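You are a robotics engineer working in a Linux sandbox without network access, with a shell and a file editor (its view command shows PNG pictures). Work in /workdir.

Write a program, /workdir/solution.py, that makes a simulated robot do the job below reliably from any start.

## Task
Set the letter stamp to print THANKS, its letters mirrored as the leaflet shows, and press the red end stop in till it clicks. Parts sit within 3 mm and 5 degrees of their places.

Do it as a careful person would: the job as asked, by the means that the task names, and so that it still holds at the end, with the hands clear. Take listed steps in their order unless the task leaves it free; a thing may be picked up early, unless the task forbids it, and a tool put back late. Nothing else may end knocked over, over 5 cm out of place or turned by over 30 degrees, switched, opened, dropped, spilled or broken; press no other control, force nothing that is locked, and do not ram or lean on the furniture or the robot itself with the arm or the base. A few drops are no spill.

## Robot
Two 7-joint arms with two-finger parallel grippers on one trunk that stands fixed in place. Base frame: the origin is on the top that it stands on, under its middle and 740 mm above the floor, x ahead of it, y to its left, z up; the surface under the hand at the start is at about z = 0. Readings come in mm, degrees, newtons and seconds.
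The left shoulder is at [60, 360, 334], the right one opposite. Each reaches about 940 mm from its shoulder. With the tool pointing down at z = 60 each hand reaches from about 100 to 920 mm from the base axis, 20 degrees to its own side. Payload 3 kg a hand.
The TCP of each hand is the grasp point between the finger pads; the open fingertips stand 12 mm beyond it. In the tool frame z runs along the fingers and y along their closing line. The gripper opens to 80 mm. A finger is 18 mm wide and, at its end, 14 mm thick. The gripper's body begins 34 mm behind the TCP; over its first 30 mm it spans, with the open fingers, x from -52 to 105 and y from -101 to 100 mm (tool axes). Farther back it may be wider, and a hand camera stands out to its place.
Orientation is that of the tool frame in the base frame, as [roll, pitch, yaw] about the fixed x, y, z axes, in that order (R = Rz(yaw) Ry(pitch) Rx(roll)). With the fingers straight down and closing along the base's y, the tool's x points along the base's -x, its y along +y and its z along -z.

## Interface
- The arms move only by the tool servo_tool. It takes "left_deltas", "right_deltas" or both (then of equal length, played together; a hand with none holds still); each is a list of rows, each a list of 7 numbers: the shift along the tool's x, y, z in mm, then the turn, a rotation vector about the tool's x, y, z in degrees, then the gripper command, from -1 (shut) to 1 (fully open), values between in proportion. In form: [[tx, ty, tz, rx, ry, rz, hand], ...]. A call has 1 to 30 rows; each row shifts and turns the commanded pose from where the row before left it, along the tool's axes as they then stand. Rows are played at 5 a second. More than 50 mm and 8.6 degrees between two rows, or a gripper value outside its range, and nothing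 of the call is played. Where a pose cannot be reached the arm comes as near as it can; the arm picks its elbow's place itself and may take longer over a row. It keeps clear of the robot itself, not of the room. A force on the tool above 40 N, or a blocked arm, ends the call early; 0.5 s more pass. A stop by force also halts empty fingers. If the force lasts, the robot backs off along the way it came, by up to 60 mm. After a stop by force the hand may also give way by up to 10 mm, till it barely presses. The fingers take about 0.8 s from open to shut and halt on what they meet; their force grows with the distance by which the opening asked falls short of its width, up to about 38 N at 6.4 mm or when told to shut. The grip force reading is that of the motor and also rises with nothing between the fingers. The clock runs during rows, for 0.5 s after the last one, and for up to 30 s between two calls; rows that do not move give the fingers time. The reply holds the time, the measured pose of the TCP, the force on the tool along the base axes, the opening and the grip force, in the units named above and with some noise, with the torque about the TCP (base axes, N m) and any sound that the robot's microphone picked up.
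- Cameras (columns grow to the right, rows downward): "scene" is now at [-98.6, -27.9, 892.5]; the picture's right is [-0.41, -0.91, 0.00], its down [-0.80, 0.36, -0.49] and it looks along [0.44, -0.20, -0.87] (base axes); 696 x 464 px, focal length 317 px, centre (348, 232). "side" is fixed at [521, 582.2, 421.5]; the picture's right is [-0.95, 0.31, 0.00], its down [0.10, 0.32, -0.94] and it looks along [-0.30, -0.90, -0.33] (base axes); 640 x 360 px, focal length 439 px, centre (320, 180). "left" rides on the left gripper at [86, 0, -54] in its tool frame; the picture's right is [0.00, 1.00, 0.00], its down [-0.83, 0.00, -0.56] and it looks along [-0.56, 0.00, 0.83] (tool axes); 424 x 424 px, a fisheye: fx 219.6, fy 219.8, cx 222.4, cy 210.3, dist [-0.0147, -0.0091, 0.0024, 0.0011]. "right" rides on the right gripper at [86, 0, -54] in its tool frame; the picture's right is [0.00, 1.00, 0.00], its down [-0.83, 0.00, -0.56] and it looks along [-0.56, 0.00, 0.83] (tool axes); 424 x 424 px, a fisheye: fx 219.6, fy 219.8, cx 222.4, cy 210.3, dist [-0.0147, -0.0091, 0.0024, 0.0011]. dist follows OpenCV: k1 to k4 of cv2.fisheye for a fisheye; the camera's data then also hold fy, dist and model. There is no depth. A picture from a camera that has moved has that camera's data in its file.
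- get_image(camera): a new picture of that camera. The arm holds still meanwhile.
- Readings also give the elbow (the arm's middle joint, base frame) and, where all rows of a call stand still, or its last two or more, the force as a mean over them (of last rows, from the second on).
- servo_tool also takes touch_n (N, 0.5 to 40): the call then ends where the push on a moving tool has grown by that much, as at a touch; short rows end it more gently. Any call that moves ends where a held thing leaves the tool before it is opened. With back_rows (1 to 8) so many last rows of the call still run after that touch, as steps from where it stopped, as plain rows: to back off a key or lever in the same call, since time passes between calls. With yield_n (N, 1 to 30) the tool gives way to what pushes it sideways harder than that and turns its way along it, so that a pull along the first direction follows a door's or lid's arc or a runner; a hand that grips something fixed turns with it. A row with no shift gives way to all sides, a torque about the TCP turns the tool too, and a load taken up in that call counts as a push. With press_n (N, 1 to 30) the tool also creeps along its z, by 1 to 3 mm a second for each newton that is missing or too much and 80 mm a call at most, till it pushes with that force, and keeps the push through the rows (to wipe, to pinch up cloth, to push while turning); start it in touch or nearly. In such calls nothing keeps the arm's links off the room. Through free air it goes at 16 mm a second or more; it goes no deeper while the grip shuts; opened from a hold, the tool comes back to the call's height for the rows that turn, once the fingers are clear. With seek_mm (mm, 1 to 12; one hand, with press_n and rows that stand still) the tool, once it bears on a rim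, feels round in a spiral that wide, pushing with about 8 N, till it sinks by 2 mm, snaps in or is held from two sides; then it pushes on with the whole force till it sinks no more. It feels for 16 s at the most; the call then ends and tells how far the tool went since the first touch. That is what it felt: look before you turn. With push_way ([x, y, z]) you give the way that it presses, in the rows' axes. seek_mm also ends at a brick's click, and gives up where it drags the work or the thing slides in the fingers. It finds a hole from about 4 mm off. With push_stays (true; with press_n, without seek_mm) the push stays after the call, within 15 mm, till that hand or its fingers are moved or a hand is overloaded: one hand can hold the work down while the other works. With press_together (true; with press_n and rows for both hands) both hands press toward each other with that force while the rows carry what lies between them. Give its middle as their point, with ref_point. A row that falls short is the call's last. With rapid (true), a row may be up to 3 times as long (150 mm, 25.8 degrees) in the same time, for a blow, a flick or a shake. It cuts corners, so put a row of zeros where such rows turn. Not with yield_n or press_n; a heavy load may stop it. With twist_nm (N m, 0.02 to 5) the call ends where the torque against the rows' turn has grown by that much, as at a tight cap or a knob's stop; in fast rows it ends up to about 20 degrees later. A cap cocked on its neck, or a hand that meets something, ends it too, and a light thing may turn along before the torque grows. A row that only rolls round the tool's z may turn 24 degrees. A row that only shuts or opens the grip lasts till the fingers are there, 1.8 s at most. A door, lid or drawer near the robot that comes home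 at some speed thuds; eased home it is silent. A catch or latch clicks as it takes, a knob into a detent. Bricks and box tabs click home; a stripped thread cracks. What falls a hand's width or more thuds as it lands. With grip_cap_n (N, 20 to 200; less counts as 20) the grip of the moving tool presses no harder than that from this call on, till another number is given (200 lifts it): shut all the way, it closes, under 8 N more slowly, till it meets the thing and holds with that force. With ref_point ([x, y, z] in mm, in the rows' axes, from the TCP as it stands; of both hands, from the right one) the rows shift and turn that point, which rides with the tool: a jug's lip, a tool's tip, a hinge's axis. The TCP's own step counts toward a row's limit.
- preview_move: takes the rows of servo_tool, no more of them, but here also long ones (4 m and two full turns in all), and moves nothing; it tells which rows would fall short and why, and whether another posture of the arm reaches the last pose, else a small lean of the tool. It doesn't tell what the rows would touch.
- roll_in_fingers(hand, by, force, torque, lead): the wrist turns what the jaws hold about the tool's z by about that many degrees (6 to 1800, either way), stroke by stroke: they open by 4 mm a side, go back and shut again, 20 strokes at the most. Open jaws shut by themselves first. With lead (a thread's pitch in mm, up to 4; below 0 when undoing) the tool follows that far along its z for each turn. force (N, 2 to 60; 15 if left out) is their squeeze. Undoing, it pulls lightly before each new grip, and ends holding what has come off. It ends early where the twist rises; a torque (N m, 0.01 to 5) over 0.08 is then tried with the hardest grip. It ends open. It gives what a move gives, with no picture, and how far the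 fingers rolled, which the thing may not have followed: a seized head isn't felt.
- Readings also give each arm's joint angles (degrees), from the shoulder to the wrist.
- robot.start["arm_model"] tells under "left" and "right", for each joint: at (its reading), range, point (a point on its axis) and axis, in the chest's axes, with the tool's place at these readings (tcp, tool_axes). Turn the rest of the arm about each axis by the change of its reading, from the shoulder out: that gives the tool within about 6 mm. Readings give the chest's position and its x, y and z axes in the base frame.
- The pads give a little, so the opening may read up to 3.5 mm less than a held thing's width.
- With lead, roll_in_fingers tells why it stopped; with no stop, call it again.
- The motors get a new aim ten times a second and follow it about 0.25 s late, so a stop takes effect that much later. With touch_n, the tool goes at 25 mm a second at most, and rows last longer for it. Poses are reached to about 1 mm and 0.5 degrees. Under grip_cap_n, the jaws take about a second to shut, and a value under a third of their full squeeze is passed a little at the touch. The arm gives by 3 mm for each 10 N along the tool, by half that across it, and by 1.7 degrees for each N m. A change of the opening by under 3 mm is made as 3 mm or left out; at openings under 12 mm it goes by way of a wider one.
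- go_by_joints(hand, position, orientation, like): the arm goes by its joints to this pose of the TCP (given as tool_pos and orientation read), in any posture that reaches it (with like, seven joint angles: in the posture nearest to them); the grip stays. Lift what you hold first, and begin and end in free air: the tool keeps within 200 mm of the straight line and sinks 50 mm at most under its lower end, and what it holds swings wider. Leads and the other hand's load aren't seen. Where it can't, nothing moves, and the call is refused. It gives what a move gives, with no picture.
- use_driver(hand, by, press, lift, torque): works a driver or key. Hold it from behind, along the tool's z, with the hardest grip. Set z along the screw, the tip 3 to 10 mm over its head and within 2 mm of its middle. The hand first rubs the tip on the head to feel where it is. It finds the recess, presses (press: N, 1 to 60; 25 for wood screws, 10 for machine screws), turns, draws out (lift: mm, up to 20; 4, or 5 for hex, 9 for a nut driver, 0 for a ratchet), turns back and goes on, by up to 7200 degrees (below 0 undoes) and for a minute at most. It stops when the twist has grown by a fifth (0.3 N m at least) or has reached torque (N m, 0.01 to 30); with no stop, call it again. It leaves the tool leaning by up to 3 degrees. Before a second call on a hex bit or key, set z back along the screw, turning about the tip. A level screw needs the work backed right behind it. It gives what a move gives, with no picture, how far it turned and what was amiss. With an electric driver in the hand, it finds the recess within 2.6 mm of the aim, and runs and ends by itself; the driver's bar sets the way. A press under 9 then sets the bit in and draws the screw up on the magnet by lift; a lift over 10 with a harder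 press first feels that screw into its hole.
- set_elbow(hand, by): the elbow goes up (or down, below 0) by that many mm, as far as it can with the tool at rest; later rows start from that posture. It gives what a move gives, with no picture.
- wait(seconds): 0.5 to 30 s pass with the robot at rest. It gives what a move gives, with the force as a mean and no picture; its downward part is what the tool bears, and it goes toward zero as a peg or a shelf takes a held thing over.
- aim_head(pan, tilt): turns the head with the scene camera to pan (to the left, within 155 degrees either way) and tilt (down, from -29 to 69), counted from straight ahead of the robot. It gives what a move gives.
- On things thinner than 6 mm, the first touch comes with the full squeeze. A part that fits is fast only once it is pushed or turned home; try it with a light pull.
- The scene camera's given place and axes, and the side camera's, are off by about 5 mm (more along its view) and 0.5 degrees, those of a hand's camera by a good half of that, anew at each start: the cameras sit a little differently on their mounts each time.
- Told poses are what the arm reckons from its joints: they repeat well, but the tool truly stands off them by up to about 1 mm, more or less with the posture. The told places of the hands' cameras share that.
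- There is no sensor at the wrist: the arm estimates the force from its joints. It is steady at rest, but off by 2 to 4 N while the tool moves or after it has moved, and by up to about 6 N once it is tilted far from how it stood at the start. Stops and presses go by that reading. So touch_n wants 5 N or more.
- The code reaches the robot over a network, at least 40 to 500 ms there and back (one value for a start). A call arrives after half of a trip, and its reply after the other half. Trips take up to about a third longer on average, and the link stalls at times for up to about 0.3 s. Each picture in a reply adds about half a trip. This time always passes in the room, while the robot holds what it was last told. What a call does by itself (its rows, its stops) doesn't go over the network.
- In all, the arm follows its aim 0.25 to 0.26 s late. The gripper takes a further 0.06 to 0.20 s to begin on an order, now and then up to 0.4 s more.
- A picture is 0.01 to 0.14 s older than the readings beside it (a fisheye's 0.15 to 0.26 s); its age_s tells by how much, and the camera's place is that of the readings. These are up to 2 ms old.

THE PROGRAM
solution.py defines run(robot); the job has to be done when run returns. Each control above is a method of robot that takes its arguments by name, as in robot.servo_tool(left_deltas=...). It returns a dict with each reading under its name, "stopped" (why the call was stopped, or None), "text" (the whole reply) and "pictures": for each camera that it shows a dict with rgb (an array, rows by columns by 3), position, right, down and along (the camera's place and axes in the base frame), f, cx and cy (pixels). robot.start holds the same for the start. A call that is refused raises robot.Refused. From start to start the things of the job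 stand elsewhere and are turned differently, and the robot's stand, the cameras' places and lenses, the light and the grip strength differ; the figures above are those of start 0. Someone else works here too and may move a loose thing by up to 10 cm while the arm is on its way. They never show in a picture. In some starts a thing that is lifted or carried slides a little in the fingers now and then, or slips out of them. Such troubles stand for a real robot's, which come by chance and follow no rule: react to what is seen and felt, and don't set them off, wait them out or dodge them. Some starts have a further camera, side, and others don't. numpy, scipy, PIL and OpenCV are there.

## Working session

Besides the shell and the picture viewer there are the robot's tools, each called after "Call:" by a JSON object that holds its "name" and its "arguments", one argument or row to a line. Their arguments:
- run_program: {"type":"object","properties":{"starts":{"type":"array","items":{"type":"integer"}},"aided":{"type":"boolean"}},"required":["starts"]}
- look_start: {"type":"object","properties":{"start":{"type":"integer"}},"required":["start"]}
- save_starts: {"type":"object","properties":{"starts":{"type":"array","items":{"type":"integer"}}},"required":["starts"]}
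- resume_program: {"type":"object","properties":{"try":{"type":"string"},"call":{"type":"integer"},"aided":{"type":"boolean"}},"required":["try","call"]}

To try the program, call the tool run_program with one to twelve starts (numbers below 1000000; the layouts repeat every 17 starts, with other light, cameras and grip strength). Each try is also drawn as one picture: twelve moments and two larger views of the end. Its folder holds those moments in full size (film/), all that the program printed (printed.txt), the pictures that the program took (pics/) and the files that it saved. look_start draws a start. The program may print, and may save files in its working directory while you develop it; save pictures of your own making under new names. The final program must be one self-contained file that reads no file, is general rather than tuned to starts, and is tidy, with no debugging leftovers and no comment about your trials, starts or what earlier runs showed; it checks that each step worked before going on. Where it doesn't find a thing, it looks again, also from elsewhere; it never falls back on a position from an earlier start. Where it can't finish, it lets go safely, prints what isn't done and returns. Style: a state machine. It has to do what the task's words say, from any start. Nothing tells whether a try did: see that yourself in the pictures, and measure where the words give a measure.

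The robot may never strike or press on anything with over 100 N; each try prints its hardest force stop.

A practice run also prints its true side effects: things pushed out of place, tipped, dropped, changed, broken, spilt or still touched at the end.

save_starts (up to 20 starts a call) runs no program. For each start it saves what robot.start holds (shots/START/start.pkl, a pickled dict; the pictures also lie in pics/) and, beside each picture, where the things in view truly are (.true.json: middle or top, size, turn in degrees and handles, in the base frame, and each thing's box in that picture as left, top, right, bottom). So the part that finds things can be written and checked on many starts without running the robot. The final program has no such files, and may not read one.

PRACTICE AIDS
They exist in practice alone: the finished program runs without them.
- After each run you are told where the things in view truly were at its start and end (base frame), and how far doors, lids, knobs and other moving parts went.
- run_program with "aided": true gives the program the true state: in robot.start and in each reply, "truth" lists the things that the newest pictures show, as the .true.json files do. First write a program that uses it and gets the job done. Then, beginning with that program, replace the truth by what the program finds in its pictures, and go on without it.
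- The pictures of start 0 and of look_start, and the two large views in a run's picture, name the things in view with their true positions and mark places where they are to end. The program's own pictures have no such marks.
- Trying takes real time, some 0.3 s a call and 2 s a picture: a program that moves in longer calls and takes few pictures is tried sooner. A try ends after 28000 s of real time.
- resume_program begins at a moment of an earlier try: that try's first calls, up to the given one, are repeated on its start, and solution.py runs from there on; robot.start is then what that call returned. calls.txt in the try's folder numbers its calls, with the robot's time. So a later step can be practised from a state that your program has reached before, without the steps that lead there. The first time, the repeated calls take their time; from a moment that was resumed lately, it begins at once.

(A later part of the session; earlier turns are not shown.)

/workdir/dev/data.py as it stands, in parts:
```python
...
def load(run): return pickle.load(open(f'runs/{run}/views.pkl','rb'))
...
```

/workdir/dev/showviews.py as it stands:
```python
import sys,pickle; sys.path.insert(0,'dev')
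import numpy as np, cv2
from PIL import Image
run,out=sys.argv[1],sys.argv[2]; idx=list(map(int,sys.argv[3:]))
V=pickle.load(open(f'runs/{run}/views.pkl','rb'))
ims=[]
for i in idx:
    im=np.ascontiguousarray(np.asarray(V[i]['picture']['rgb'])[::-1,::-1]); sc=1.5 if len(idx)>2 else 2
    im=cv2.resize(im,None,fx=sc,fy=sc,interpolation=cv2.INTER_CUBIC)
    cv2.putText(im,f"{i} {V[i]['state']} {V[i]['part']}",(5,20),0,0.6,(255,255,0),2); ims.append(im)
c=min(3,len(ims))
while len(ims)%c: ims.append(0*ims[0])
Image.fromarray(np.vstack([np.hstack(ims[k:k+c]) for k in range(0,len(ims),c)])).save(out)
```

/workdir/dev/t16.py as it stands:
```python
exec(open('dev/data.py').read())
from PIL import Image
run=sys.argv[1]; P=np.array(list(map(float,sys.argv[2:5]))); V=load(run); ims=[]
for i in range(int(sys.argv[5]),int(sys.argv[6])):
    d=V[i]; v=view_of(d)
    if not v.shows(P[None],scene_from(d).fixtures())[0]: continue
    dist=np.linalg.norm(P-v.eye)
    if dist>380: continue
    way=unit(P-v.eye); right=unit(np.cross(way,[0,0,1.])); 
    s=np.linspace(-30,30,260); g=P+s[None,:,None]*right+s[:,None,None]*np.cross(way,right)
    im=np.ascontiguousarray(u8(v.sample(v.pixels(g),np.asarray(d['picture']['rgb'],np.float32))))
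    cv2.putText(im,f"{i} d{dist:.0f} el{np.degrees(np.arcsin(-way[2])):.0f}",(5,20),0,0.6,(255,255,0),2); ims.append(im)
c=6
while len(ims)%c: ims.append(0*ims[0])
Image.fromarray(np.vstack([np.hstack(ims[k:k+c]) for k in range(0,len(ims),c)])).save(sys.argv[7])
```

```bash
cd /workdir; cut -c1-210 runs/011_start316/trace.txt | sed -n 18,125p
```

```text
   look 2 (call 16)
   #17 t29 l [ 303.1 -319.4  244. ] rel[-152.2  -23.3  244. ] h-91 t18 gap80.1 F[-1.8  0.5  2.5] q[26, 41, 52, 96, -34, 44, -183]  
   #18 t31 l [ 295.4 -402.6  215.7] rel[-69.  -30.8 215.7] h-90 t15 gap80.1 F[-0.1 -1.4 -0.9] q[44, 55, 45, 70, -38, 55, -182]  
   #19 t32 l [ 295.6 -402.5  215.7] rel[-69.1 -30.6 215.7] h-90 t15 gap80.1 F[-0.1 -1.5 -0.9] q[43, 55, 45, 70, -38, 55, -182]  
   look 3 (call 20)
   #21 t36 l [ 529.3 -185.4  397.1] rel[-286.9  202.5  397.1] h-3 t14 gap80.1 F[ 1.  -0.8 -1.2] q[28, 27, 31, 79, -26, 70, -121]  
   #22 t39 l [578.1 115.6 583.6] rel[-588.1  250.3  583.6] h91 t7 gap80.1 F[-0.2 -0.5 -0.5] q[14, -2, 16, 87, -13, 85, -60]  
   #23 t41 l [424.7 360.7 708.8] rel[-832.7   96.2  708.8] h180 t-15 gap80.1 F[-1.5 -2.3  0. ] q[-1, -30, 0, 95, 1, 100, -1]  
   #24 t43 r [ 363.8 -671.8  215.3] rel[200.   38.5 215.3] h180 t15 gap80.1 F[-0.3 -0.2  0. ] q[-16, -4, -27, 140, -14, 56, -33]  
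   #25 t44 r [ 364.2 -671.6  215.8] rel[199.8  38.9 215.8] h180 t15 gap80.1 F[-0.3 -0.4 -0.1] q[-16, -4, -26, 140, -14, 56, -33]  
   look 4 (call 26)
  known {'T': (160.0, -576.0, 12.0, -125), 'H': (443.0, -474.0, 12.0, 145), 'A': (417.0, -611.0, 12.0, 117), 'N': (357.0, -218.0, 12.0, 122), 'K': (440.0, -364.0, 12.0, 73), 'S': (219.0, -477.0, 12.0, 47), 'E':
CHOOSE cpu4
  plan T right slot tilt 36 [ 159.8 -575.6   12. ] -125 up [0. 0. 1.] -> [ 325.8 -536.1   92. ] 36
APPROACH cpu5
   #27 t48 r [ 364.2 -671.5  215.7] rel[199.7  38.9 215.7] h180 t15 gap36.7 F[-0.3 -0.2  0. ] q[-16, -4, -26, 140, -14, 56, -33]  
   #28 t52 r [ 246.6 -460.2  120.5] rel[-11.3 -79.4 120.5] h125 t68 gap36.7 F[-1.1  0.2 -0.1] q[6, 23, -56, 151, 40, 92, -17]  
   #29 t53 r [ 161.2 -475.6   98.9] rel[   4.4 -164.7   98.9] h59 t60 gap36.7 F[-1.4  1.2 -1.9] q[16, 43, -75, 160, 50, 95, -11]  
   #30 t55 r [ 114.  -524.5  123.7] rel[  53.4 -211.8  123.7] h46 t35 gap36.7 F[-1.7  1.3 -0.8] q[28, 65, -96, 168, 63, 100, -7]  
   #31 t56 r [ 160.8 -574.2  128. ] rel[ 103.  -164.8  128. ] h55 t36 gap36.7 F[-1.6  2.1 -0.5] q[24, 70, -94, 162, 72, 107, -12]  
   #32 t57 r [ 160.5 -574.1  127.8] rel[ 102.9 -165.1  127.8] h55 t36 gap36.7 F[-1.3  2.1 -0.6] q[24, 70, -94, 162, 72, 107, -12]  
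   look 5 (call 33)
GRIP cpu7
   #34 t60 r [ 161.6 -573.7   72.8] rel[ 102.5 -164.    72.8] h54 t36 gap36.7 F[-2.1  1.2 -1.5] q[19, 69, -82, 161, 82, 103, -14]  
   #35 t63 r [ 161.4 -573.5   28.2] rel[ 102.3 -164.2   28.2] h54 t36 gap36.7 F[-1.6  0.4 -0.7] q[14, 70, -72, 159, 89, 100, -16]  
   #36 t64 r [ 161.3 -573.5   28.3] rel[ 102.3 -164.3   28.3] h54 t36 gap25.2 F[-1.5  0.5 -0.7] q[14, 70, -72, 159, 89, 100, -16]  
   #37 t67 r [ 161.3 -573.3  128.6] rel[ 102.1 -164.3  128.6] h53 t36 gap25.2 F[-1.8  0.9 -3. ] q[24, 69, -95, 162, 72, 107, -11]  
CARRY cpu7
   #38 t69 r [ 326.7 -536.   136.8] rel[ 64.3   0.9 136.8] h90 t36 gap25.2 F[-2.1 -0.2 -0.5] q[46, 66, -91, 147, 70, 106, -9]  
AIM cpu7
   #39 t70 r [ 325.7 -536.6  136.6] rel[ 64.9  -0.1 136.6] h90 t36 gap25.2 F[-1.9 -0.6 -0.7] q[46, 66, -91, 147, 70, 106, -9]  
   look 6 (call 40)
  hold change T [-0.1 -0.2 -0. ][-0.3  0.5  0.1]
  holder [ 324.7 -471.2   -0.1] -89.82 share 0.98
LOWER cpu7
   #41 t72 r [ 324.8 -532.8  128.5] rel[ 61.6  -0.1 128.5] h90 t36 gap25.2 F[-0.9 -0.9 -0.6] q[46, 66, -90, 148, 72, 105, -10]  
   #42 t74 r [ 325.3 -533.5  106.4] rel[ 62.3   0.4 106.4] h90 t36 gap25.2 F[-1.4 -0.4 -0.5] q[45, 66, -86, 148, 74, 103, -10]  
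   #43 t77 r [ 325.2 -532.5   93. ] rel[61.3  0.3 93. ] h90 t36 gap25.2 F[-1.3 -1.6  0.4] q[44, 66, -84, 148, 76, 102, -11]  
CLOSE_UP cpu7
   #44 t78 r [ 325.6 -536.1   92.9] rel[64.9  0.7 92.9] h90 t36 gap25.2 F[-1.  -0.5  0.3] q[43, 66, -84, 148, 76, 102, -11]  
   #45 t80 r [ 325.6 -536.    92.8] rel[64.8  0.7 92.8] h90 t36 gap37.2 F[-1.1 -0.6  0.4] q[43, 66, -84, 148, 76, 102, -11]  
   #46 t82 r [ 325.1 -536.   137.3] rel[ 64.8   0.2 137.3] h90 t36 gap37.2 F[-1.8  0.2 -1.1] q[46, 65, -91, 148, 70, 105, -9]  
CHECK_ROW cpu7
   #47 t83 r [ 325.1 -536.2  137.2] rel[ 65.    0.2 137.2] h90 t36 gap37.2 F[-1.6  0.2 -0.9] q[46, 65, -91, 148, 70, 105, -9]  
   look 7 (call 48)
  holder [ 325.  -470.8    0.1] -89.92 share 0.95
    refine T 0.70->0.71
    refine T 0.66->0.64
  inslot T None
  SETBACK the letter T is not seen in its place
RECOVER cpu7
CHOOSE cpu7
REVIEW cpu7
   #49 t86 r [ 299.5 -452.5  123.2] rel[-18.4 -25.5 123.2] h112 t58 gap37.2 F[-0.8 -0.7 -0.1] q[41, 42, -74, 144, 46, 100, -13]  
   #50 t88 r [ 347.1 -445.7  124.6] rel[-25.1  22.1 124.6] h137 t53 gap37.2 F[-1.5  0.3  0.2] q[31, 24, -62, 142, 41, 87, -13]  
   #51 t89 r [ 423.9 -458.7  180.4] rel[-12.   98.9 180.4] h150 t35 gap37.2 F[-2.5  0.5 -0.2] q[19, 4, -47, 141, 34, 72, -12]  
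   #52 t91 r [ 394.  -471.3  165.9] rel[  0.6  68.9 165.9] h180 t15 gap37.2 F[-0.1  1.4  0.3] q[-7, -9, -10, 154, -8, 49, -11]  
   #53 t92 r [ 393.9 -471.3  165.5] rel[  0.6  68.8 165.5] h180 t15 gap37.2 F[-0.1  1.3  0.2] q[-7, -9, -10, 154, -8, 49, -11]  
   look 8 (call 54)
    refine S 0.95->0.96
    refine S 0.92->0.96
    refine S 0.92->0.92
    refine S 0.88->0.91
    refine end stop 0.98->0.98
    refine E 0.75->0.88
    refine E 0.73->0.88
    refine E 0.68->0.87
    refine N 0.87->0.88
    refine N 0.85->0.89
    refine H 0.84->0.84
    refine H 0.81->0.86
    refine A 0.96->0.96
    refine A 0.91->0.96
    refine K 0.94->0.94
    refine K 0.90->0.94
    refine H 0.92->0.95
    refine H 0.87->0.95
  holder [ 324.9 -471.8   -0.1] -89.81 share 0.89
  plan T right stage tilt 0 [ 325.  -523.9   87. ] -90 up [0. 0. 1.] -> [ 185.6 -591.3   14. ] 0
  known {'H': (443.0, -474.0, 12.0, 143), 'A': (418.0, -612.0, 12.0, 118), 'N': (353.0, -219.0, 12.0, 122), 'K': (437.0, -363.0, 12.0, 73), 'S': (219.0, -477.0, 12.0, 49), 'E': (334.0, -262.0, 12.0, -95), 'R': 
FETCH cpu10
   #55 t96 r [ 393.9 -471.3  165.5] rel[ -0.3  69.  165.5] h180 t15 gap61.1 F[-0.2  1.5  0.1] q[-7, -9, -10, 154, -8, 49, -11]  
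   #56 t100 r [ 388.8 -423.6  112.1] rel[-48.   64.1 112.1] h-138 t-4 gap61.1 F[-2.3  1.   0. ] q[24, 6, -42, 150, 27, 55, -82]  
   #57 t103 r [ 468.9 -423.4  151.1] rel[-47.9 144.2 151.1] h-89 t-31 gap61.1 F[-1.1  0.2 -1. ] q[66, 18, -84, 146, 60, 59, -154]  
   #58 t104 r [ 387.5 -467.2  112.2] rel[ -4.4  62.7 112.2] h-91 t-17 gap61.1 F[-1.   0.   0.3] q[74, 36, -90, 156, 66, 58, -162]  
   #59 t106 r [ 324.7 -524.   134.4] rel[ 52.2  -0.3 134.4] h-90 t-0 gap61.1 F[-0.9 -0.1 -1.1] q[83, 57, -97, 165, 74, 60, -170]  
GRIP cpu11
   #60 t107 r [ 324.9 -523.8  134.2] rel[ 52.   -0.1 134.2] h-90 t-0 gap61.1 F[-0.9 -0.1 -1.2] q[83, 57, -97, 165, 74, 60, -170]  
   #61 t110 r [ 325.1 -524.    88.9] rel[52.2  0.1 88.9] h-90 t-0 gap61.1 F[-1.1  1.   1.1] q[75, 54, -85, 164, 83, 54, -175]  
   #62 t111 r [ 325.3 -523.6   88.9] rel[51.8  0.3 88.9] h-90 t0 gap25.2 F[-1.5  1.   0.8] q[76, 55, -84, 164, 84, 55, -175]  
   #63 t113 r [ 324.9 -523.6  133.4] rel[ 51.8  -0.1 133.4] h-90 t0 gap25.2 F[-2.  -0.8 -1. ] q[83, 56, -97, 166, 74, 59, -170]  
CARRY cpu11
   #64 t116 r [ 328.8 -546.1  124.5] rel[ 74.3   3.7 124.5] h-79 t-4 gap25.2 F[-2.   0.1 -0.2] q[75, 34, -98, 162, 54, 45, -174]  
   #65 t118 r [ 319.4 -638.2  119.4] rel[166.4  -6.  119.4] h-46 t-1 gap25.2 F[0.1 1.6 0. ] q[52, 24, -85, 158, -7, 27, -162]  
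   #66 t120 r [ 334.5 -650.1  116.2] rel[178.3   9.1 116.2] h-34 t-2 gap0.0 F[-1.6  0.3  0.5] q[45, 22, -80, 156, -22, 23, -160] heard: thud['heard'] STOP stopped (right hand): the held thing left the tool; the
  SETBACK the right arm was stopped: stopped (right hand): the held thing left the tool; the commanded pose is now the measured one
RECOVER cpu12
CHOOSE cpu12
REVIEW cpu12
   #67 t123 r [ 398.6 -526.4  135.4] rel[ 54.8  73.6 135.4] h-107 t5 gap0.0 F[-0.5  0.6 -0.3] q[17, -4, -43, 155, -15, 36, -86]  
   #68 t126 r [ 393.5 -471.9  165.4] rel[  0.3  68.6 165.4] h180 t15 gap0.0 F[-0.1  0.1 -0.4] q[-6, -9, -12, 154, -8, 49, -11]  
   #69 t127 r [ 393.5 -471.9  165.4] rel[  0.3  68.6 165.4] h-180 t15 gap0.0 F[-0.2  0.1 -0.3] q[-6, -9, -12, 154, -8, 49, -11]  
   look 9 (call 70)
    refine S 0.95->0.95
    refine S 0.91->0.95
    refine S 0.88->0.90
    refine S 0.87->0.90
    refine end stop 0.98->0.98
```

```bash
cd /workdir && grep -v "refine\|known" runs/011_start316/trace.txt | grep -B6 "STOP stopped" | cut -c1-170 | sed -n 9,75p; python3 dev/showviews.py 011_start316 v/a.png 6 7 8
```

```text
GRIP cpu17
   #79 t144 r [ 307.1 -707.2   64.8] rel[235.4 -18.2  64.8] h105 t-0 gap36.9 F[-0.4  1.2 -0.5] q[-32, 15, -19, 150, 19, 16, 6]  
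   #80 t147 r [ 307.5 -707.3   19.4] rel[235.5 -17.8  19.4] h105 t0 gap36.9 F[-0.9  0.7  0.3] q[-38, 24, -11, 147, 26, 10, 0]  
   #81 t148 r [ 307.5 -707.3   19.5] rel[235.5 -17.8  19.5] h105 t0 gap25.2 F[-1.   0.6  0.4] q[-38, 24, -11, 147, 26, 10, 0]  
   #82 t151 r [ 306.6 -707.2  119.4] rel[235.4 -18.7 119.4] h105 t0 gap25.2 F[-0.9  0.2  0. ] q[-26, 5, -27, 152, 6, 24, 16]  
CARRY cpu17
   #83 t153 r [ 327.5 -625.1   94.7] rel[153.4   2.4  94.7] h123 t7 gap0.0 F[-0.8  0.2 -1. ] q[-23, 4, -21, 156, 8, 27, 6] heard: thud['heard'] STOP stopped (right hand):
--
GRIP cpu35
   #173 t319 r [ 347.1 -691.6   70. ] rel[219.9  21.7  70. ] h-117 t0 gap37.4 F[-0.5  1.  -0.5] q[-4, 20, -39, 146, 35, 22, -138]  
   #174 t322 r [ 347.2 -691.3   24.7] rel[219.6  21.8  24.7] h-117 t-0 gap37.4 F[-0.4 -0.2 -0.2] q[-13, 27, -28, 143, 46, 17, -146]  
   #175 t323 r [ 347.3 -691.1   24.8] rel[219.4  21.9  24.8] h-117 t-0 gap25.2 F[-0.3 -0.1 -0.1] q[-13, 27, -28, 143, 46, 17, -146]  
   #176 t325 r [ 347.2 -691.    89.7] rel[219.3  21.8  89.7] h-117 t0 gap25.2 F[ 0.1  0.4 -1.4] q[-1, 16, -43, 148, 28, 23, -132]  
CARRY cpu35
   #177 t327 r [ 347.5 -670.7   81.1] rel[199.   22.1  81.1] h-112 t-1 gap0.0 F[-1.1 -0.4 -0.2] q[6, 18, -47, 148, 31, 26, -137]  STOP stopped (right hand): the held thin
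--
GRIP cpu40
   #188 t349 r [ 332.6 -637.6   64.2] rel[165.7   7.3  64.2] h84 t10 gap36.9 F[-2.   0.9  0. ] q[-11, 14, -32, 151, 35, 28, 21]  
   #189 t352 r [ 332.8 -637.7   19.4] rel[165.8   7.5  19.4] h84 t10 gap36.9 F[-1.4  1.5 -1.6] q[-17, 23, -24, 148, 47, 24, 11]  
   #190 t353 r [ 332.8 -637.6   19.6] rel[165.7   7.5  19.6] h84 t10 gap25.2 F[-1.4  1.5 -1.4] q[-16, 23, -24, 148, 47, 24, 11]  
   #191 t355 r [ 332.4 -637.9  119.7] rel[166.    7.1 119.7] h84 t10 gap25.2 F[-0.5 -1.3 -0.9] q[-8, 2, -39, 153, 16, 33, 36]  
CARRY cpu40
   #192 t357 r [ 344.1 -689.3  119.6] rel[217.4  18.6 119.6] h34 t10 gap0.0 F[-0.6  0.3 -1. ] q[-14, 7, -35, 149, 31, 28, 70]  STOP stopped (right hand): the held thing l
--
   #274 t504 r [ 417.1 -611.2   69.4] rel[139.4  92.1  69.4] h118 t0 gap37.2 F[-1.4 -0.4  0.1] q[-28, 14, -6, 149, 5, 17, 23]  
   #275 t506 r [ 417.  -611.1   25.2] rel[139.3  92.   25.2] h118 t0 gap37.2 F[-1.1  0.8  0. ] q[-29, 23, -4, 147, 8, 11, 21]  
   #276 t508 r [ 417.  -611.    25.3] rel[139.2  92.   25.3] h118 t0 gap25.2 F[-1.2  0.8  0.2] q[-29, 23, -4, 147, 8, 11, 21]  
   #277 t510 r [ 416.9 -610.5  124.9] rel[138.7  91.9 124.9] h118 t0 gap25.2 F[-0.3  0.9 -0.3] q[-26, 5, -9, 150, 1, 26, 26]  
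CARRY cpu52
   #278 t513 r [ 428.1 -516.8  237.9] rel[ 45.  103.1 237.9] h171 t-8 gap25.2 F[-1.   0.6 -0.4] q[-45, -21, 20, 156, 27, 41, -37]  
   #279 t514 r [ 422.6 -494.3  250.8] rel[ 22.5  97.7 250.8] h-174 t-9 gap0.0 F[-2.6  0.5 -0.2] q[-51, -27, 29, 157, 31, 46, -52] heard: thud['heard'] STOP stopped (right
--
GRIP cpu72
   #355 t652 r [ 404.6 -652.9   71.2] rel[180.7  79.5  71.2] h91 t-0 gap36.7 F[-0.7  0.6  0.9] q[-15, 17, -22, 145, 20, 20, 35]  
   #356 t655 r [ 404.8 -653.1   25.7] rel[180.9  79.7  25.7] h91 t-0 gap36.7 F[0.2 1.4 0.8] q[-20, 25, -15, 143, 27, 14, 29]  
   #357 t656 r [ 404.8 -652.9   25.9] rel[180.7  79.7  25.9] h91 t0 gap25.5 F[0.  1.4 0.7] q[-20, 25, -15, 143, 27, 14, 29]  
   #358 t659 r [ 404.5 -652.6  125.4] rel[180.4  79.4 125.4] h91 t-0 gap25.5 F[-1.2 -0.3 -0.6] q[-10, 8, -30, 147, 8, 27, 43]  
CARRY cpu72
   #359 t662 r [ 403.8 -651.6  123.3] rel[179.4  78.7 123.3] h-165 t0 gap0.0 F[-1.3  0.4  1.4] q[-21, 7, -18, 147, 5, 27, -58]  STOP stopped (right hand): the held thing 
--
   #379 t696 r [ 415.8 -669.7   61.5] rel[197.7  90.4  61.5] h8 t48 gap36.9 F[-1.4  1.5 -0.1] q[-3, 29, -45, 143, 112, 58, 30]  
   #380 t698 r [ 415.8 -669.5   16.9] rel[197.5  90.4  16.9] h8 t48 gap36.9 F[-2.   1.6 -0.2] q[-6, 37, -42, 140, 118, 62, 26]  
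   #381 t700 r [ 415.8 -669.4   17.1] rel[197.4  90.4  17.1] h8 t48 gap26.5 F[-1.9  1.7  0. ] q[-6, 37, -42, 140, 118, 62, 26]  
   #382 t702 r [ 415.9 -669.5  116.9] rel[197.5  90.5 116.9] h8 t48 gap26.5 F[-0.3  1.6 -0.5] q[1, 16, -50, 146, 104, 50, 35]  
CARRY cpu77
   #383 t706 r [ 423.8 -614.7  102.2] rel[142.8  98.6 102.2] h171 t-9 gap26.5 F[-1.4 -0.9 -0.7] q[-20, 19, -26, 134, 49, 60, -76]  
   #384 t710 r [ 387.8 -673.   119.8] rel[200.9  62.4 119.8] h-30 t-32 gap0.0 F[-1.7 -1.3  0.1] q[-41, 21, 0, 122, -6, 68, -187]  STOP stopped (right hand): the held thin
--
GRIP cpu85
   #416 t769 r [ 361.6 -672.2   61.6] rel[199.8  36.1  61.6] h-1 t48 gap36.7 F[-1.2  0.6  1.1] q[-6, 24, -47, 150, 117, 56, 26]  
   #417 t772 r [ 361.9 -671.4   16.7] rel[199.   36.4  16.7] h-1 t48 gap36.7 F[-1.5  1.1  0.1] q[-10, 34, -42, 147, 122, 62, 23]  
   #418 t773 r [ 361.9 -671.4   16.8] rel[199.   36.4  16.8] h-1 t48 gap26.5 F[-1.3  1.3  0.3] q[-10, 34, -42, 147, 122, 62, 23]  
   #419 t775 r [ 361.4 -671.7  116.6] rel[199.3  35.9 116.6] h-1 t48 gap26.5 F[-2.   0.9 -1.1] q[-2, 10, -52, 153, 108, 45, 31]  
CARRY cpu85
   #420 t778 r [ 376.6 -660.   121.8] rel[187.7  51.1 121.8] h14 t44 gap0.0 F[-1.7  3.1 -1.2] q[0, 9, -50, 151, 96, 43, 32] heard: thud['heard'] STOP stopped (right hand)
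--
   #551 t1032 r [ 225.2 -233.1   73.6] rel[-239.  -101.4   73.6] h-180 t36 gap37.2 F[-0.1 -0.6 -0.5] q[-56, -44, 98, 163, 62, 77, -22]  
   #552 t1035 r [ 224.6 -233.3   29.1] rel[-238.8 -102.    29.1] h-180 t36 gap37.2 F[-0.3 -0.7  1.8] q[-66, -47, 112, 160, 69, 73, -26]  
   #553 t1036 r [ 224.7 -233.4   28.2] rel[-238.7 -101.9   28.2] h-180 t36 gap25.2 F[-0.2 -0.8  1.5] q[-67, -47, 112, 160, 70, 73, -26]  
   #554 t1039 r [ 224.9 -233.   129.3] rel[-239.1 -101.7  129.3] h-180 t36 gap25.2 F[-1.1 -1.1 -0.2] q[-43, -46, 80, 164, 53, 85, -18]  
CARRY cpu104
   #555 t1041 r [ 296.9 -314.1  132.4] rel[-158.2  -29.4  132.4] h134 t35 gap25.2 F[-1.9 -0.3  0.4] q[-76, -46, 80, 162, 60, 87, -6]  
   #556 t1042 r [ 318.7 -374.4  134.5] rel[-98.   -7.5 134.5] h112 t36 gap0.0 F[-0.6 -1.4 -1. ] q[-93, -48, 81, 161, 65, 89, -1] heard: thud['heard'] STOP stopped (right 
```

View /workdir/v/a.png

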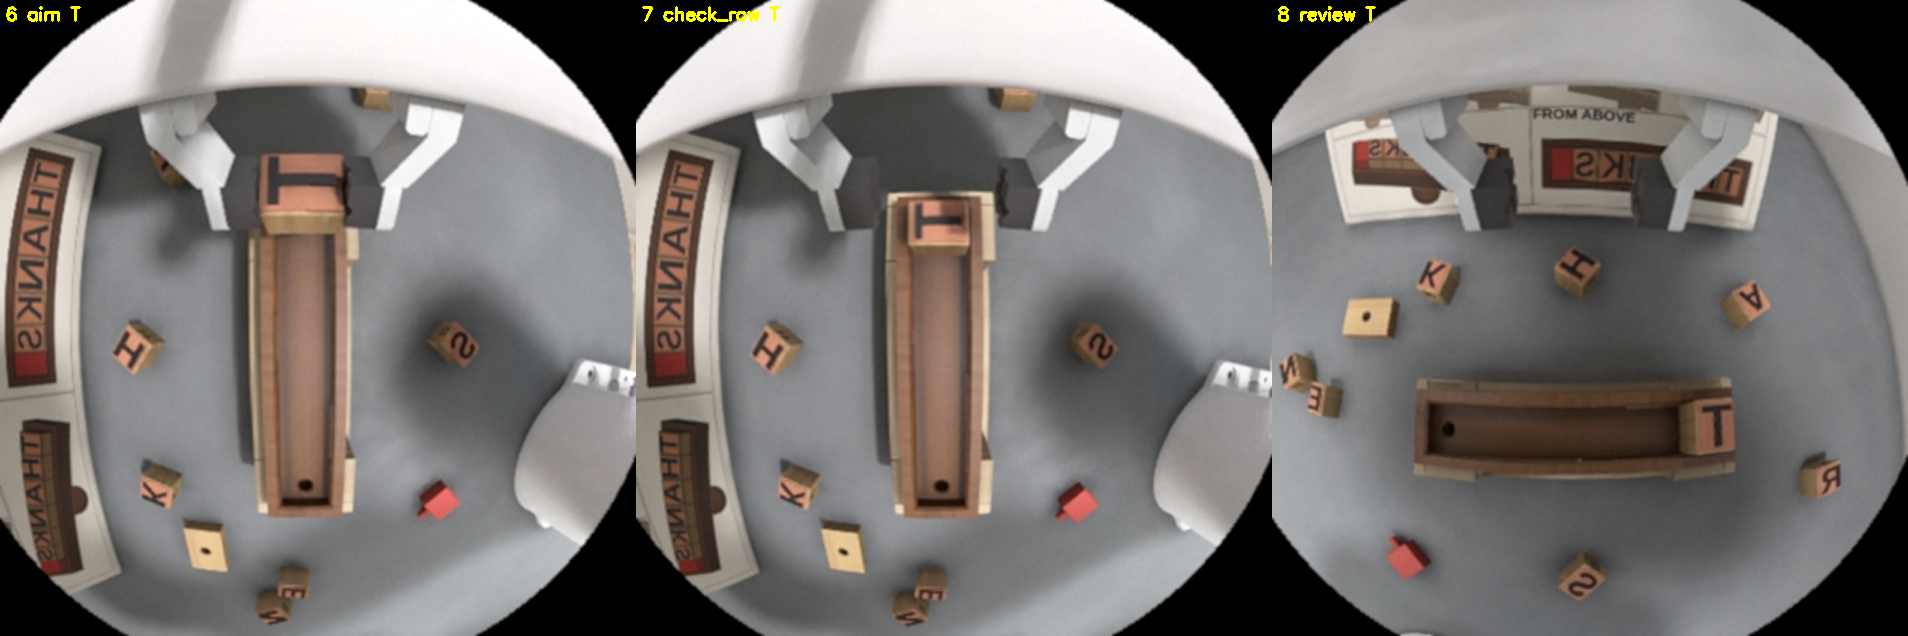

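```bash
cd /workdir && grep -n "known" runs/011_start316/trace.txt | sed -E "s/.*('E': \([^)]*\)).*/\1/" | cut -c1-100 | uniq -c | head; grep -v "refine\|known" runs/011_start316/trace.txt | grep "plan \|SETBACK\|heard" | cut -c1-150 | sed -n 1,75p
```

```text
      1 'E': (336.0, -262.0, 12.0, -96)
      1 'E': (334.0, -262.0, 12.0, -95)
      2 'E': (334.0, -261.0, 12.0, -96)
     10 'E': (333.0, -262.0, 12.0, -95)
      4 'E': (334.0, -262.0, 12.0, -95)
      7 'E': (334.0, -261.0, 12.0, -95)
      3 'E': (334.0, -261.0, 12.0, -96)
      3 'E': (333.0, -262.0, 12.0, -92)
      5 'E': (334.0, -262.0, 12.0, -95)
      1 'E': (335.0, -261.0, 12.0, -96)
  plan T right slot tilt 36 [ 159.8 -575.6   12. ] -125 up [0. 0. 1.] -> [ 325.8 -536.1   92. ] 36
  SETBACK the letter T is not seen in its place
  plan T right stage tilt 0 [ 325.  -523.9   87. ] -90 up [0. 0. 1.] -> [ 185.6 -591.3   14. ] 0
   #66 t120 r [ 334.5 -650.1  116.2] rel[178.3   9.1 116.2] h-34 t-2 gap0.0 F[-1.6  0.3  0.5] q[45, 22, -80, 156, -22, 23, -160] heard: thud['heard'] 
  SETBACK the right arm was stopped: stopped (right hand): the held thing left the tool; the commanded pose is now the measured one
  plan T right stage tilt 0 [ 306.  -707.2   10. ] -81 up [-1.  0.  0.] -> [ 345.3 -691.8   20. ] 0
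   #83 t153 r [ 327.5 -625.1   94.7] rel[153.4   2.4  94.7] h123 t7 gap0.0 F[-0.8  0.2 -1. ] q[-23, 4, -21, 156, 8, 27, 6] heard: thud['heard'] STOP s
  SETBACK the right arm was stopped: stopped (right hand): the held thing left the tool; the commanded pose is now the measured one
  plan T right stage tilt 0 [ 299.8 -667.9   13. ] -140 up [0. 1. 0.] -> [ 345.3 -691.8   26. ] 0
  plan T right stage tilt -32 [ 345.2 -691.8   13. ] -147 up [0. 1. 0.] -> [ 347.9 -690.3   19.8] 48
  plan T right stage tilt -32 [ 344.9 -693.1   13. ] -149 up [0. 1. 0.] -> [ 347.9 -690.3   19.8] 48
  plan T right stage tilt 0 [ 345.  -693.5   13. ] -150 up [0. 1. 0.] -> [ 345.3 -691.8   26. ] 0
  plan T right stage tilt -32 [ 344.4 -692.1   13. ] 122 up [0. 1. 0.] -> [ 347.9 -690.3   19.8] 48
  plan T right stage tilt 48 [ 344.1 -692.6   13. ] 119 up [0. 1. 0.] -> [ 342.9 -690.4   20.2] -32
  plan T right slot tilt 0 [ 346.7 -692.6   12. ] -117 up [0. 0. 1.] -> [ 324.9 -536.8   89. ] 0
  SETBACK the right arm was stopped: stopped (right hand): the held thing left the tool; the commanded pose is now the measured one
  plan T right stage tilt 10 [ 332.5 -637.8   10. ] 84 up [-1.  0.  0.] -> [ 344.7 -692.1   19.9] 10
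  SETBACK the right arm was stopped: stopped (right hand): the held thing left the tool; the commanded pose is now the measured one
  plan T right stage tilt 0 [ 322.5 -685.7   10. ] 44 up [-1.  0.  0.] -> [ 345.3 -691.8   20. ] 0
  plan T right stage tilt 48 [ 344.2 -692.3   10. ] 28 up [-1.  0.  0.] -> [ 340.4 -688.9   20.2] -32
  plan T right slot tilt 36 [ 344.9 -691.    12. ] 151 up [0. 0. 1.] -> [ 324.9 -536.    92. ] 36
  plan H right slot tilt 12 [ 443.2 -474.    12. ] -36 up [0. 0. 1.] -> [ 325.2 -516.5   90.6] 12
  plan A right slot tilt 0 [ 417.6 -611.6   12. ] 117 up [0. 0. 1.] -> [ 324.9 -490.8   89. ] 0
   #279 t514 r [ 422.6 -494.3  250.8] rel[ 22.5  97.7 250.8] h-174 t-9 gap0.0 F[-2.6  0.5 -0.2] q[-51, -27, 29, 157, 31, 46, -52] heard: thud['heard']
  SETBACK the right arm was stopped: stopped (right hand): the held thing left the tool; the commanded pose is now the measured one
  plan A right stage tilt 10 [ 448.7 -456.    13. ] -96 up [0. 1. 0.] -> [ 406.  -652.3   25.9] 10
  plan A right stage tilt -32 [ 404.1 -651.5   13. ] -121 up [0. 1. 0.] -> [ 367.9 -690.3   19.8] 48
  plan A right stage tilt -32 [ 405.9 -652.7   13. ] 149 up [-1.  0.  0.] -> [ 367.9 -690.3   19.8] 48
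  plan A right stage tilt 0 [ 405.7 -652.9   13. ] 150 up [-1.  0.  0.] -> [ 405.4 -652.    26. ] 0
  plan A right stage tilt -32 [ 405.2 -651.8   13. ] 179 up [0. 1. 0.] -> [ 367.9 -690.3   19.8] 48
  plan A right stage tilt -32 [ 405.3 -654.1   13. ] 90 up [-1.  0.  0.] -> [ 367.9 -690.3   19.8] 48
  plan A right stage tilt 0 [ 405.4 -654.5   13. ] 90 up [-1.  0.  0.] -> [ 405.4 -652.    26. ] 0
  plan A right stage tilt 0 [ 405.2 -651.1   13. ] -177 up [0. 1. 0.] -> [ 405.4 -652.    26. ] 0
  SETBACK the right arm was stopped: stopped (right hand): the held thing left the tool; the commanded pose is now the measured one
  plan A right stage tilt -32 [ 419.6 -669.2   13. ] -171 up [-1.  0.  0.] -> [ 387.9 -673.4   19.8] 48
  plan A right stage tilt 48 [ 419.6 -669.2   13. ] -171 up [-1.  0.  0.] -> [ 387.7 -673.2   20.2] -32
  SETBACK the right arm was stopped: stopped (right hand): the held thing left the tool; the commanded pose is now the measured one
  plan A right stage tilt 0 [ 371.4 -663.1   13. ] 163 up [-1.  0.  0.] -> [ 365.3 -671.8   26. ] 0
  plan A right stage tilt 0 [ 369.8 -662.5   13. ] -107 up [0. 1. 0.] -> [ 365.3 -671.8   26. ] 0
  plan A right stage tilt 48 [ 366.  -672.2   13. ] 179 up [-1.  0.  0.] -> [ 367.7 -673.2   20.2] -32
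   #420 t778 r [ 376.6 -660.   121.8] rel[187.7  51.1 121.8] h14 t44 gap0.0 F[-1.7  3.1 -1.2] q[0, 9, -50, 151, 96, 43, 32] heard: thud['heard'] STOP 
  SETBACK the right arm was stopped: stopped (right hand): the held thing left the tool; the commanded pose is now the measured one
  plan A right stage tilt 53 [ 348.9 -812.2   13. ] 131 up [-1.  0.  0.] -> [ 347.9 -730.2   24.4] 53
  plan A right stage tilt 0 [ 341.2 -737.5   13. ] 121 up [-1.  0.  0.] -> [ 365.3 -671.8   26. ] 0
  plan A right stage tilt 48 [ 368.  -671.3   13. ] 180 up [-1.  0.  0.] -> [ 367.7 -673.2   20.2] -32
  plan A right slot tilt 0 [ 364.4 -671.5   12. ] 148 up [0. 0. 1.] -> [ 324.9 -491.5   89. ] 0
  plan N left slot tilt 24 [ 353.4 -218.5   12. ] -58 up [0. 0. 1.] -> [ 324.7 -462.4   91.6] 24
  plan K left stage tilt -18 [ 438.9 -363.7   12. ] 73 up [0. 0. 1.] -> [ 226.7 -230.2   24.8] -18
  plan K right slot tilt 36 [ 226.7 -232.5   12. ] 1 up [0. 0. 1.] -> [ 326.  -441.7   92. ] 36
   #556 t1042 r [ 318.7 -374.4  134.5] rel[-98.   -7.5 134.5] h112 t36 gap0.0 F[-0.6 -1.4 -1. ] q[-93, -48, 81, 161, 65, 89, -1] heard: thud['heard'] 
  SETBACK the right arm was stopped: stopped (right hand): the held thing left the tool; the commanded pose is now the measured one
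  plan K left stage tilt -32 [ 280.1 -214.1   13. ] 55 up [0. 1. 0.] -> [ 229.3 -232.9   19.8] 48
  plan K left slot tilt -24 [ 226.4 -231.1   12. ] -120 up [0. 0. 1.] -> [ 324.8 -438.5   91.6] -24
  plan S right stage tilt 10 [ 218.3 -476.9   12. ] 48 up [0. 0. 1.] -> [ 206.4 -551.3   24.9] 10
  plan S right slot tilt 36 [ 205.5 -551.6   12. ] 29 up [0. 0. 1.] -> [ 325.5 -419.8   92. ] 36
  plan end stop left stage tilt -18 [ 212.8 -344.4    8. ] -139 up [-1.  0.  0.] -> [ 227.8 -232.    16.2] -18
  plan end stop left slot tilt -10 [ 226.3 -230.     8. ] 179 up [-1.  0.  0.] -> [ 324.4 -396.    83.7] 80
  SETBACK no hand reaches the end stop
  SETBACK no hand reaches the end stop
  SETBACK no hand reaches the end stop
  SETBACK no hand reaches the end stop
  SETBACK no hand reaches the end stop
  SETBACK no hand reaches the end stop
  SETBACK no hand reaches the end stop
```

```bash
cd /workdir && grep -v "refine\|known" runs/011_start210/trace.txt | grep -B22 -A3 "STOP stopped" | cut -c1-170; grep -v "refine\|known" runs/011_start207/trace.txt | grep -B8 -A6 "STOP .*N" | cut -c1-330 | grep -B8 -A6 "force"| head -40
```

```text
   look 23 (call 160)
  holder [ 325.8 -172.    -0. ] -90.04 share 0.96
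  inslot K [ 0.2 -0.1 -0.3][ 0.2  0.  -0.1]
CHOOSE cpu18
  plan S right stage tilt 0 [ 430.6 -255.1   12. ] -107 up [0. 0. 1.] -> [ 203.4 -192.    25. ] 0
APPROACH cpu19
   #161 t225 r [ 325.3 -138.4  137.9] rel[-33.6  -0.6 137.9] h-90 t24 gap30.2 F[-2.   1.5  0.6] q[29, -3, 17, 154, -21, 49, -27]  
   #162 t228 r [ 431.1 -255.5  124.7] rel[ 83.4 105.3 124.7] h-17 t-0 gap30.2 F[-2.5  2.3  1.4] q[18, -2, -2, 159, 0, 23, -147]  
   #163 t229 r [ 431.  -255.3  124.7] rel[ 83.2 105.2 124.7] h-17 t-0 gap30.2 F[-2.6  2.3  1.3] q[18, -2, -2, 159, 0, 23, -147]  
   look 24 (call 164)
GRIP cpu19
   #165 t231 r [ 430.4 -256.6   69.5] rel[ 84.5 104.6  69.5] h-18 t-0 gap30.2 F[-2.   0.2  0.1] q[17, 9, -2, 158, 1, 13, -147]  
   #166 t233 r [ 430.2 -255.6   24.6] rel[ 83.5 104.4  24.6] h-18 t0 gap30.2 F[-2.7 -0.8  0. ] q[16, 19, 0, 156, 1, 5, -147]  
   #167 t234 r [ 430.2 -255.6   24.6] rel[ 83.5 104.4  24.6] h-18 t0 gap18.4 F[-2.5 -0.8  0.1] q[16, 19, 0, 156, 1, 5, -147]  
   #168 t237 r [ 429.8 -256.2  124.5] rel[ 84.1 104.  124.5] h-18 t0 gap18.4 F[-2.5  1.7 -2.2] q[16, -2, 0, 159, 0, 23, -146]  
CARRY cpu19
   #169 t240 r [ 463.3 -170.6  175.2] rel[ -1.5 137.4 175.2] h-58 t-7 gap18.4 F[-3.6 -1.1 -1. ] q[16, -4, 16, 156, 54, 9, -142]  
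   #170 t242 r [ 411.  -139.5  189.3] rel[-32.5  85.1 189.3] h-100 t-23 gap18.4 F[-3.8 -0.7 -1.7] q[15, -5, 32, 153, 111, -6, -140]  
   #171 t244 r [ 258.9 -198.2  129.2] rel[ 26.3 -66.9 129.2] h-144 t-10 gap18.1 F[-1.6 -0.3  0.7] q[22, -2, 37, 159, 148, -20, -127]  
   #172 t245 r [ 203.3 -191.6   89.7] rel[  19.7 -122.5   89.7] h-150 t-0 gap18.1 F[-2.   1.2 -1.2] q[0, 10, 58, 158, 153, -18, -126]  
SET_DOWN cpu20
   #173 t246 r [ 203.4 -192.7   55. ] rel[  20.8 -122.4   55. ] h-150 t-0 gap18.1 F[-1.2  0.6 -0.3] q[26, 13, 38, 161, 134, -12, -102]  
   #174 t249 r [ 203.4 -192.7   27.4] rel[  20.8 -122.4   27.4] h-150 t-0 gap18.1 F[-3.1  1.1  0.4] q[56, 16, 10, 161, 130, -4, -94]  STOP stopped in row 10 (right hand):
   #175 t250 r [ 203.8 -191.8   27.4] rel[  19.9 -122.    27.4] h-150 t-0 gap30.0 F[-2.6  0.8 -0.1] q[56, 17, 11, 161, 130, -4, -94]  
   #176 t252 r [ 202.9 -192.5   89.7] rel[  20.6 -122.9   89.7] h-150 t-0 gap30.0 F[-2.   2.6 -1.6] q[-5, 10, 65, 160, 148, -18, -120]  
   #177 t253 r [ 202.7 -192.3   89.7] rel[  20.4 -123.1   89.7] h-150 t-0 gap30.0 F[-2.   2.5 -1.7] q[-5, 10, 65, 159, 148, -18, -120]  
--
   #201 t292 l [ 325.5 -113.8   91. ] rel[-57.7   0.   91. ] h90 t12 gap25.1 F[ 1.   2.1 -1.1] q[62, 26, -1, 121, -8, 44, -22]  
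CLOSE_UP cpu23
   #202 t294 l [ 325.6 -118.    91.3] rel[-53.5   0.1  91.3] h90 t11 gap25.1 F[ 1.2  1.5 -1.5] q[63, 26, 0, 120, -8, 44, -22]  
   #203 t294 l [ 325.6 -118.    91.2] rel[-53.5   0.1  91.2] h90 t11 gap37.3 F[ 0.9  1.4 -1.4] q[63, 26, 0, 120, -8, 44, -22]  
   #204 t296 l [ 324.9 -117.8  135.6] rel[-53.7  -0.6 135.6] h90 t11 gap37.3 F[-1.   1.5 -2.3] q[62, 21, 0, 120, -7, 49, -22]  
CHECK_ROW cpu23
   #205 t297 l [ 325.  -118.   135.7] rel[-53.5  -0.5 135.7] h90 t12 gap37.3 F[-0.9  1.2 -1.9] q[62, 21, 0, 120, -7, 50, -22]  
   look 29 (call 206)
  holder [ 325.5 -171.    -0.2] -89.78 share 0.91
  inslot S [ 0.8 -0.1 -0.2][-0.5  0.2  0.2]
CHOOSE cpu23
  plan end stop left slot tilt -28 [124.3  12.6   8. ] -11 up [-1.  0.  0.] -> [325.2 -93.2  84.9] 62
APPROACH cpu24
   #207 t301 l [133.6  11.4 117.3] rel[-183.1 -191.2  117.3] h-11 t-28 gap37.3 F[-0.1  1.  -0.7] q[56, 2, 14, 153, 34, 46, -149]  
   #208 t302 l [133.   11.4 116.8] rel[-183.1 -191.8  116.8] h-11 t-28 gap37.3 F[-0.2  1.  -1.1] q[56, 2, 14, 153, 34, 46, -149]  
   look 30 (call 209)
GRIP cpu24
   #210 t304 l [134.1  11.   62.1] rel[-182.7 -190.7   62.1] h-10 t-28 gap37.3 F[ 0.9  0.6 -0.5] q[56, 12, 15, 152, 37, 37, -153]  
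   #211 t306 l [134.5  11.6  17.1] rel[-183.3 -190.3   17.1] h-10 t-28 gap37.3 F[ 0.3  1.  -0.5] q[58, 21, 14, 149, 41, 31, -158]  
   #212 t307 l [134.5  11.6  17.2] rel[-183.3 -190.3   17.2] h-10 t-28 gap25.1 F[ 0.5  0.9 -0.6] q[58, 21, 14, 149, 41, 31, -158]  
   #213 t309 l [133.9  11.9 117.3] rel[-183.6 -190.9  117.3] h-10 t-28 gap25.1 F[ 0.4  1.5 -1.9] q[56, 2, 13, 153, 34, 46, -148]  
CARRY cpu24
   #214 t312 l [192.4 -63.5 138.2] rel[-108.  -132.7  138.2] h119 t-15 gap0.0 F[ 0.7  1.3 -1.2] q[50, 6, 12, 147, 74, 45, -68] heard: thud['heard'] STOP stopped (left han
  SETBACK the left arm was stopped: stopped (left hand): the held thing left the tool; the commanded pose is now the measured one
RECOVER cpu24
CHOOSE cpu24
   #251 t388 l [ 325.8 -100.   114.1] rel[-72.7   0.5 114.1] h90 t0 gap0.0 F[0.1 0.2 0.4] q[56, 18, 4, 131, -2, 31, -28]  
   #252 t390 l [326.  -99.8 109.4] rel[-72.9   0.7 109.4] h90 t0 gap0.0 F[-1.5 -0.3  1.8] q[56, 19, 4, 131, -3, 30, -28]  
   #253 t392 l [325.8 -99.9 105. ] rel[-72.8   0.5 105. ] h90 t0 gap0.0 F[ 0.3 -1.1 -0.4] q[56, 19, 4, 131, -3, 30, -28]  
   #254 t394 l [ 325.8 -100.2  101.6] rel[-72.5   0.5 101.6] h90 t0 gap0.0 F[ 1.  -1.2  1.1] q[56, 20, 4, 131, -3, 29, -28]  
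   #255 t395 l [ 325.9 -100.4  101.4] rel[-72.3   0.6 101.4] h90 t-0 gap0.0 F[ 0.6 -1.6  3.7] q[56, 20, 4, 131, -3, 29, -28]  
   #256 t397 l [ 325.9 -100.4  101.3] rel[-72.3   0.6 101.3] h90 t0 gap0.0 F[ 0.4 -0.5  8. ] q[56, 20, 4, 131, -3, 29, -28]  
   #257 t398 l [ 326.  -100.6  101.2] rel[-72.1   0.7 101.2] h90 t0 gap0.0 F[-1.1  1.1 12.9] q[56, 20, 4, 131, -3, 29, -28]  
   #258 t399 l [ 326.  -100.6  101.2] rel[-72.1   0.7 101.2] h90 t0 gap0.0 F[-2.1  2.9 17.2] q[58, 20, 2, 131, -2, 29, -29]  
   #259 t401 l [ 325.5 -101.5  100.6] rel[-71.2   0.2 100.6] h90 t0 gap0.0 F[-1.1  0.8  1.9] q[58, 20, 2, 131, -2, 29, -29] heard: snap['heard'] STOP stopped in row 4 (left hand): the force on the tool passed its limit at 58 N (the readings are from after the stop); the commanded pose is now the measured one
   #260 t402 l [326.1 -99.3 139.6] rel[-73.4   0.8 139.6] h90 t-0 gap0.0 F[-0.2 -0.5  0.8] q[57, 15, 3, 131, -1, 34, -29]  
INSPECT cpu26
   #261 t405 l [ 393.8 -173.6  166. ] rel[  0.9  68.5 166. ] h-180 t15 gap0.0 F[-1.9 -0.4  1.1] q[49, 30, 7, 101, 11, 58, 49]  
   #262 t406 l [ 393.7 -173.6  165.8] rel[  0.9  68.4 165.8] h180 t15 gap0.0 F[-1.8 -0.4  1.3] q[49, 30, 7, 101, 11, 58, 49]  
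   look 37 (call 263)
  holder [ 325.2 -173.     0. ] -89.89 share 0.99
```

```bash
cd /workdir && python3 - <<'E'
exec(open('dev/data.py').read())
V=load('011_start316'); print(len(V)); print([(i,d['call'],d['state'][:4],d['part']) for i,d in enumerate(V)][-42:])
E
python3 dev/t16.py 011_start316 335 -262 12 66 110 v/a.png
```

```text
111
[(69, 424, 'revi', 'A'), (70, 427, 'sear', 'A'), (71, 431, 'sear', 'A'), (72, 436, 'appr', 'A'), (73, 448, 'set_', 'A'), (74, 452, 'appr', 'A'), (75, 464, 'set_', 'A'), (76, 470, 'appr', 'A'), (77, 482, 'set_', 'A'), (78, 486, 'appr', 'A'), (79, 495, 'aim', 'A'), (80, 503, 'chec', 'A'), (81, 510, 'appr', 'N'), (82, 519, 'aim', 'N'), (83, 527, 'chec', 'N'), (84, 532, 'appr', 'K'), (85, 544, 'set_', 'K'), (86, 550, 'appr', 'K'), (87, 560, 'revi', 'K'), (88, 563, 'sear', 'K'), (89, 570, 'appr', 'K'), (90, 582, 'set_', 'K'), (91, 587, 'appr', 'K'), (92, 595, 'aim', 'K'), (93, 603, 'chec', 'K'), (94, 613, 'appr', 'S'), (95, 624, 'set_', 'S'), (96, 631, 'appr', 'S'), (97, 639, 'aim', 'S'), (98, 647, 'chec', 'S'), (99, 655, 'appr', 'end stop'), (100, 666, 'set_', 'end stop'), (101, 670, 'sear', 'end stop'), (102, 674, 'appr', 'end stop'), (103, 682, 'aim', 'end stop'), (104, 690, 'chec', 'end stop'), (105, 694, 'revi', 'end stop'), (106, 697, 'revi', 'end stop'), (107, 700, 'revi', 'end stop'), (108, 703, 'revi', 'end stop'), (109, 706, 'revi', 'end stop'), (110, 709, 'revi', 'end stop')]
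```

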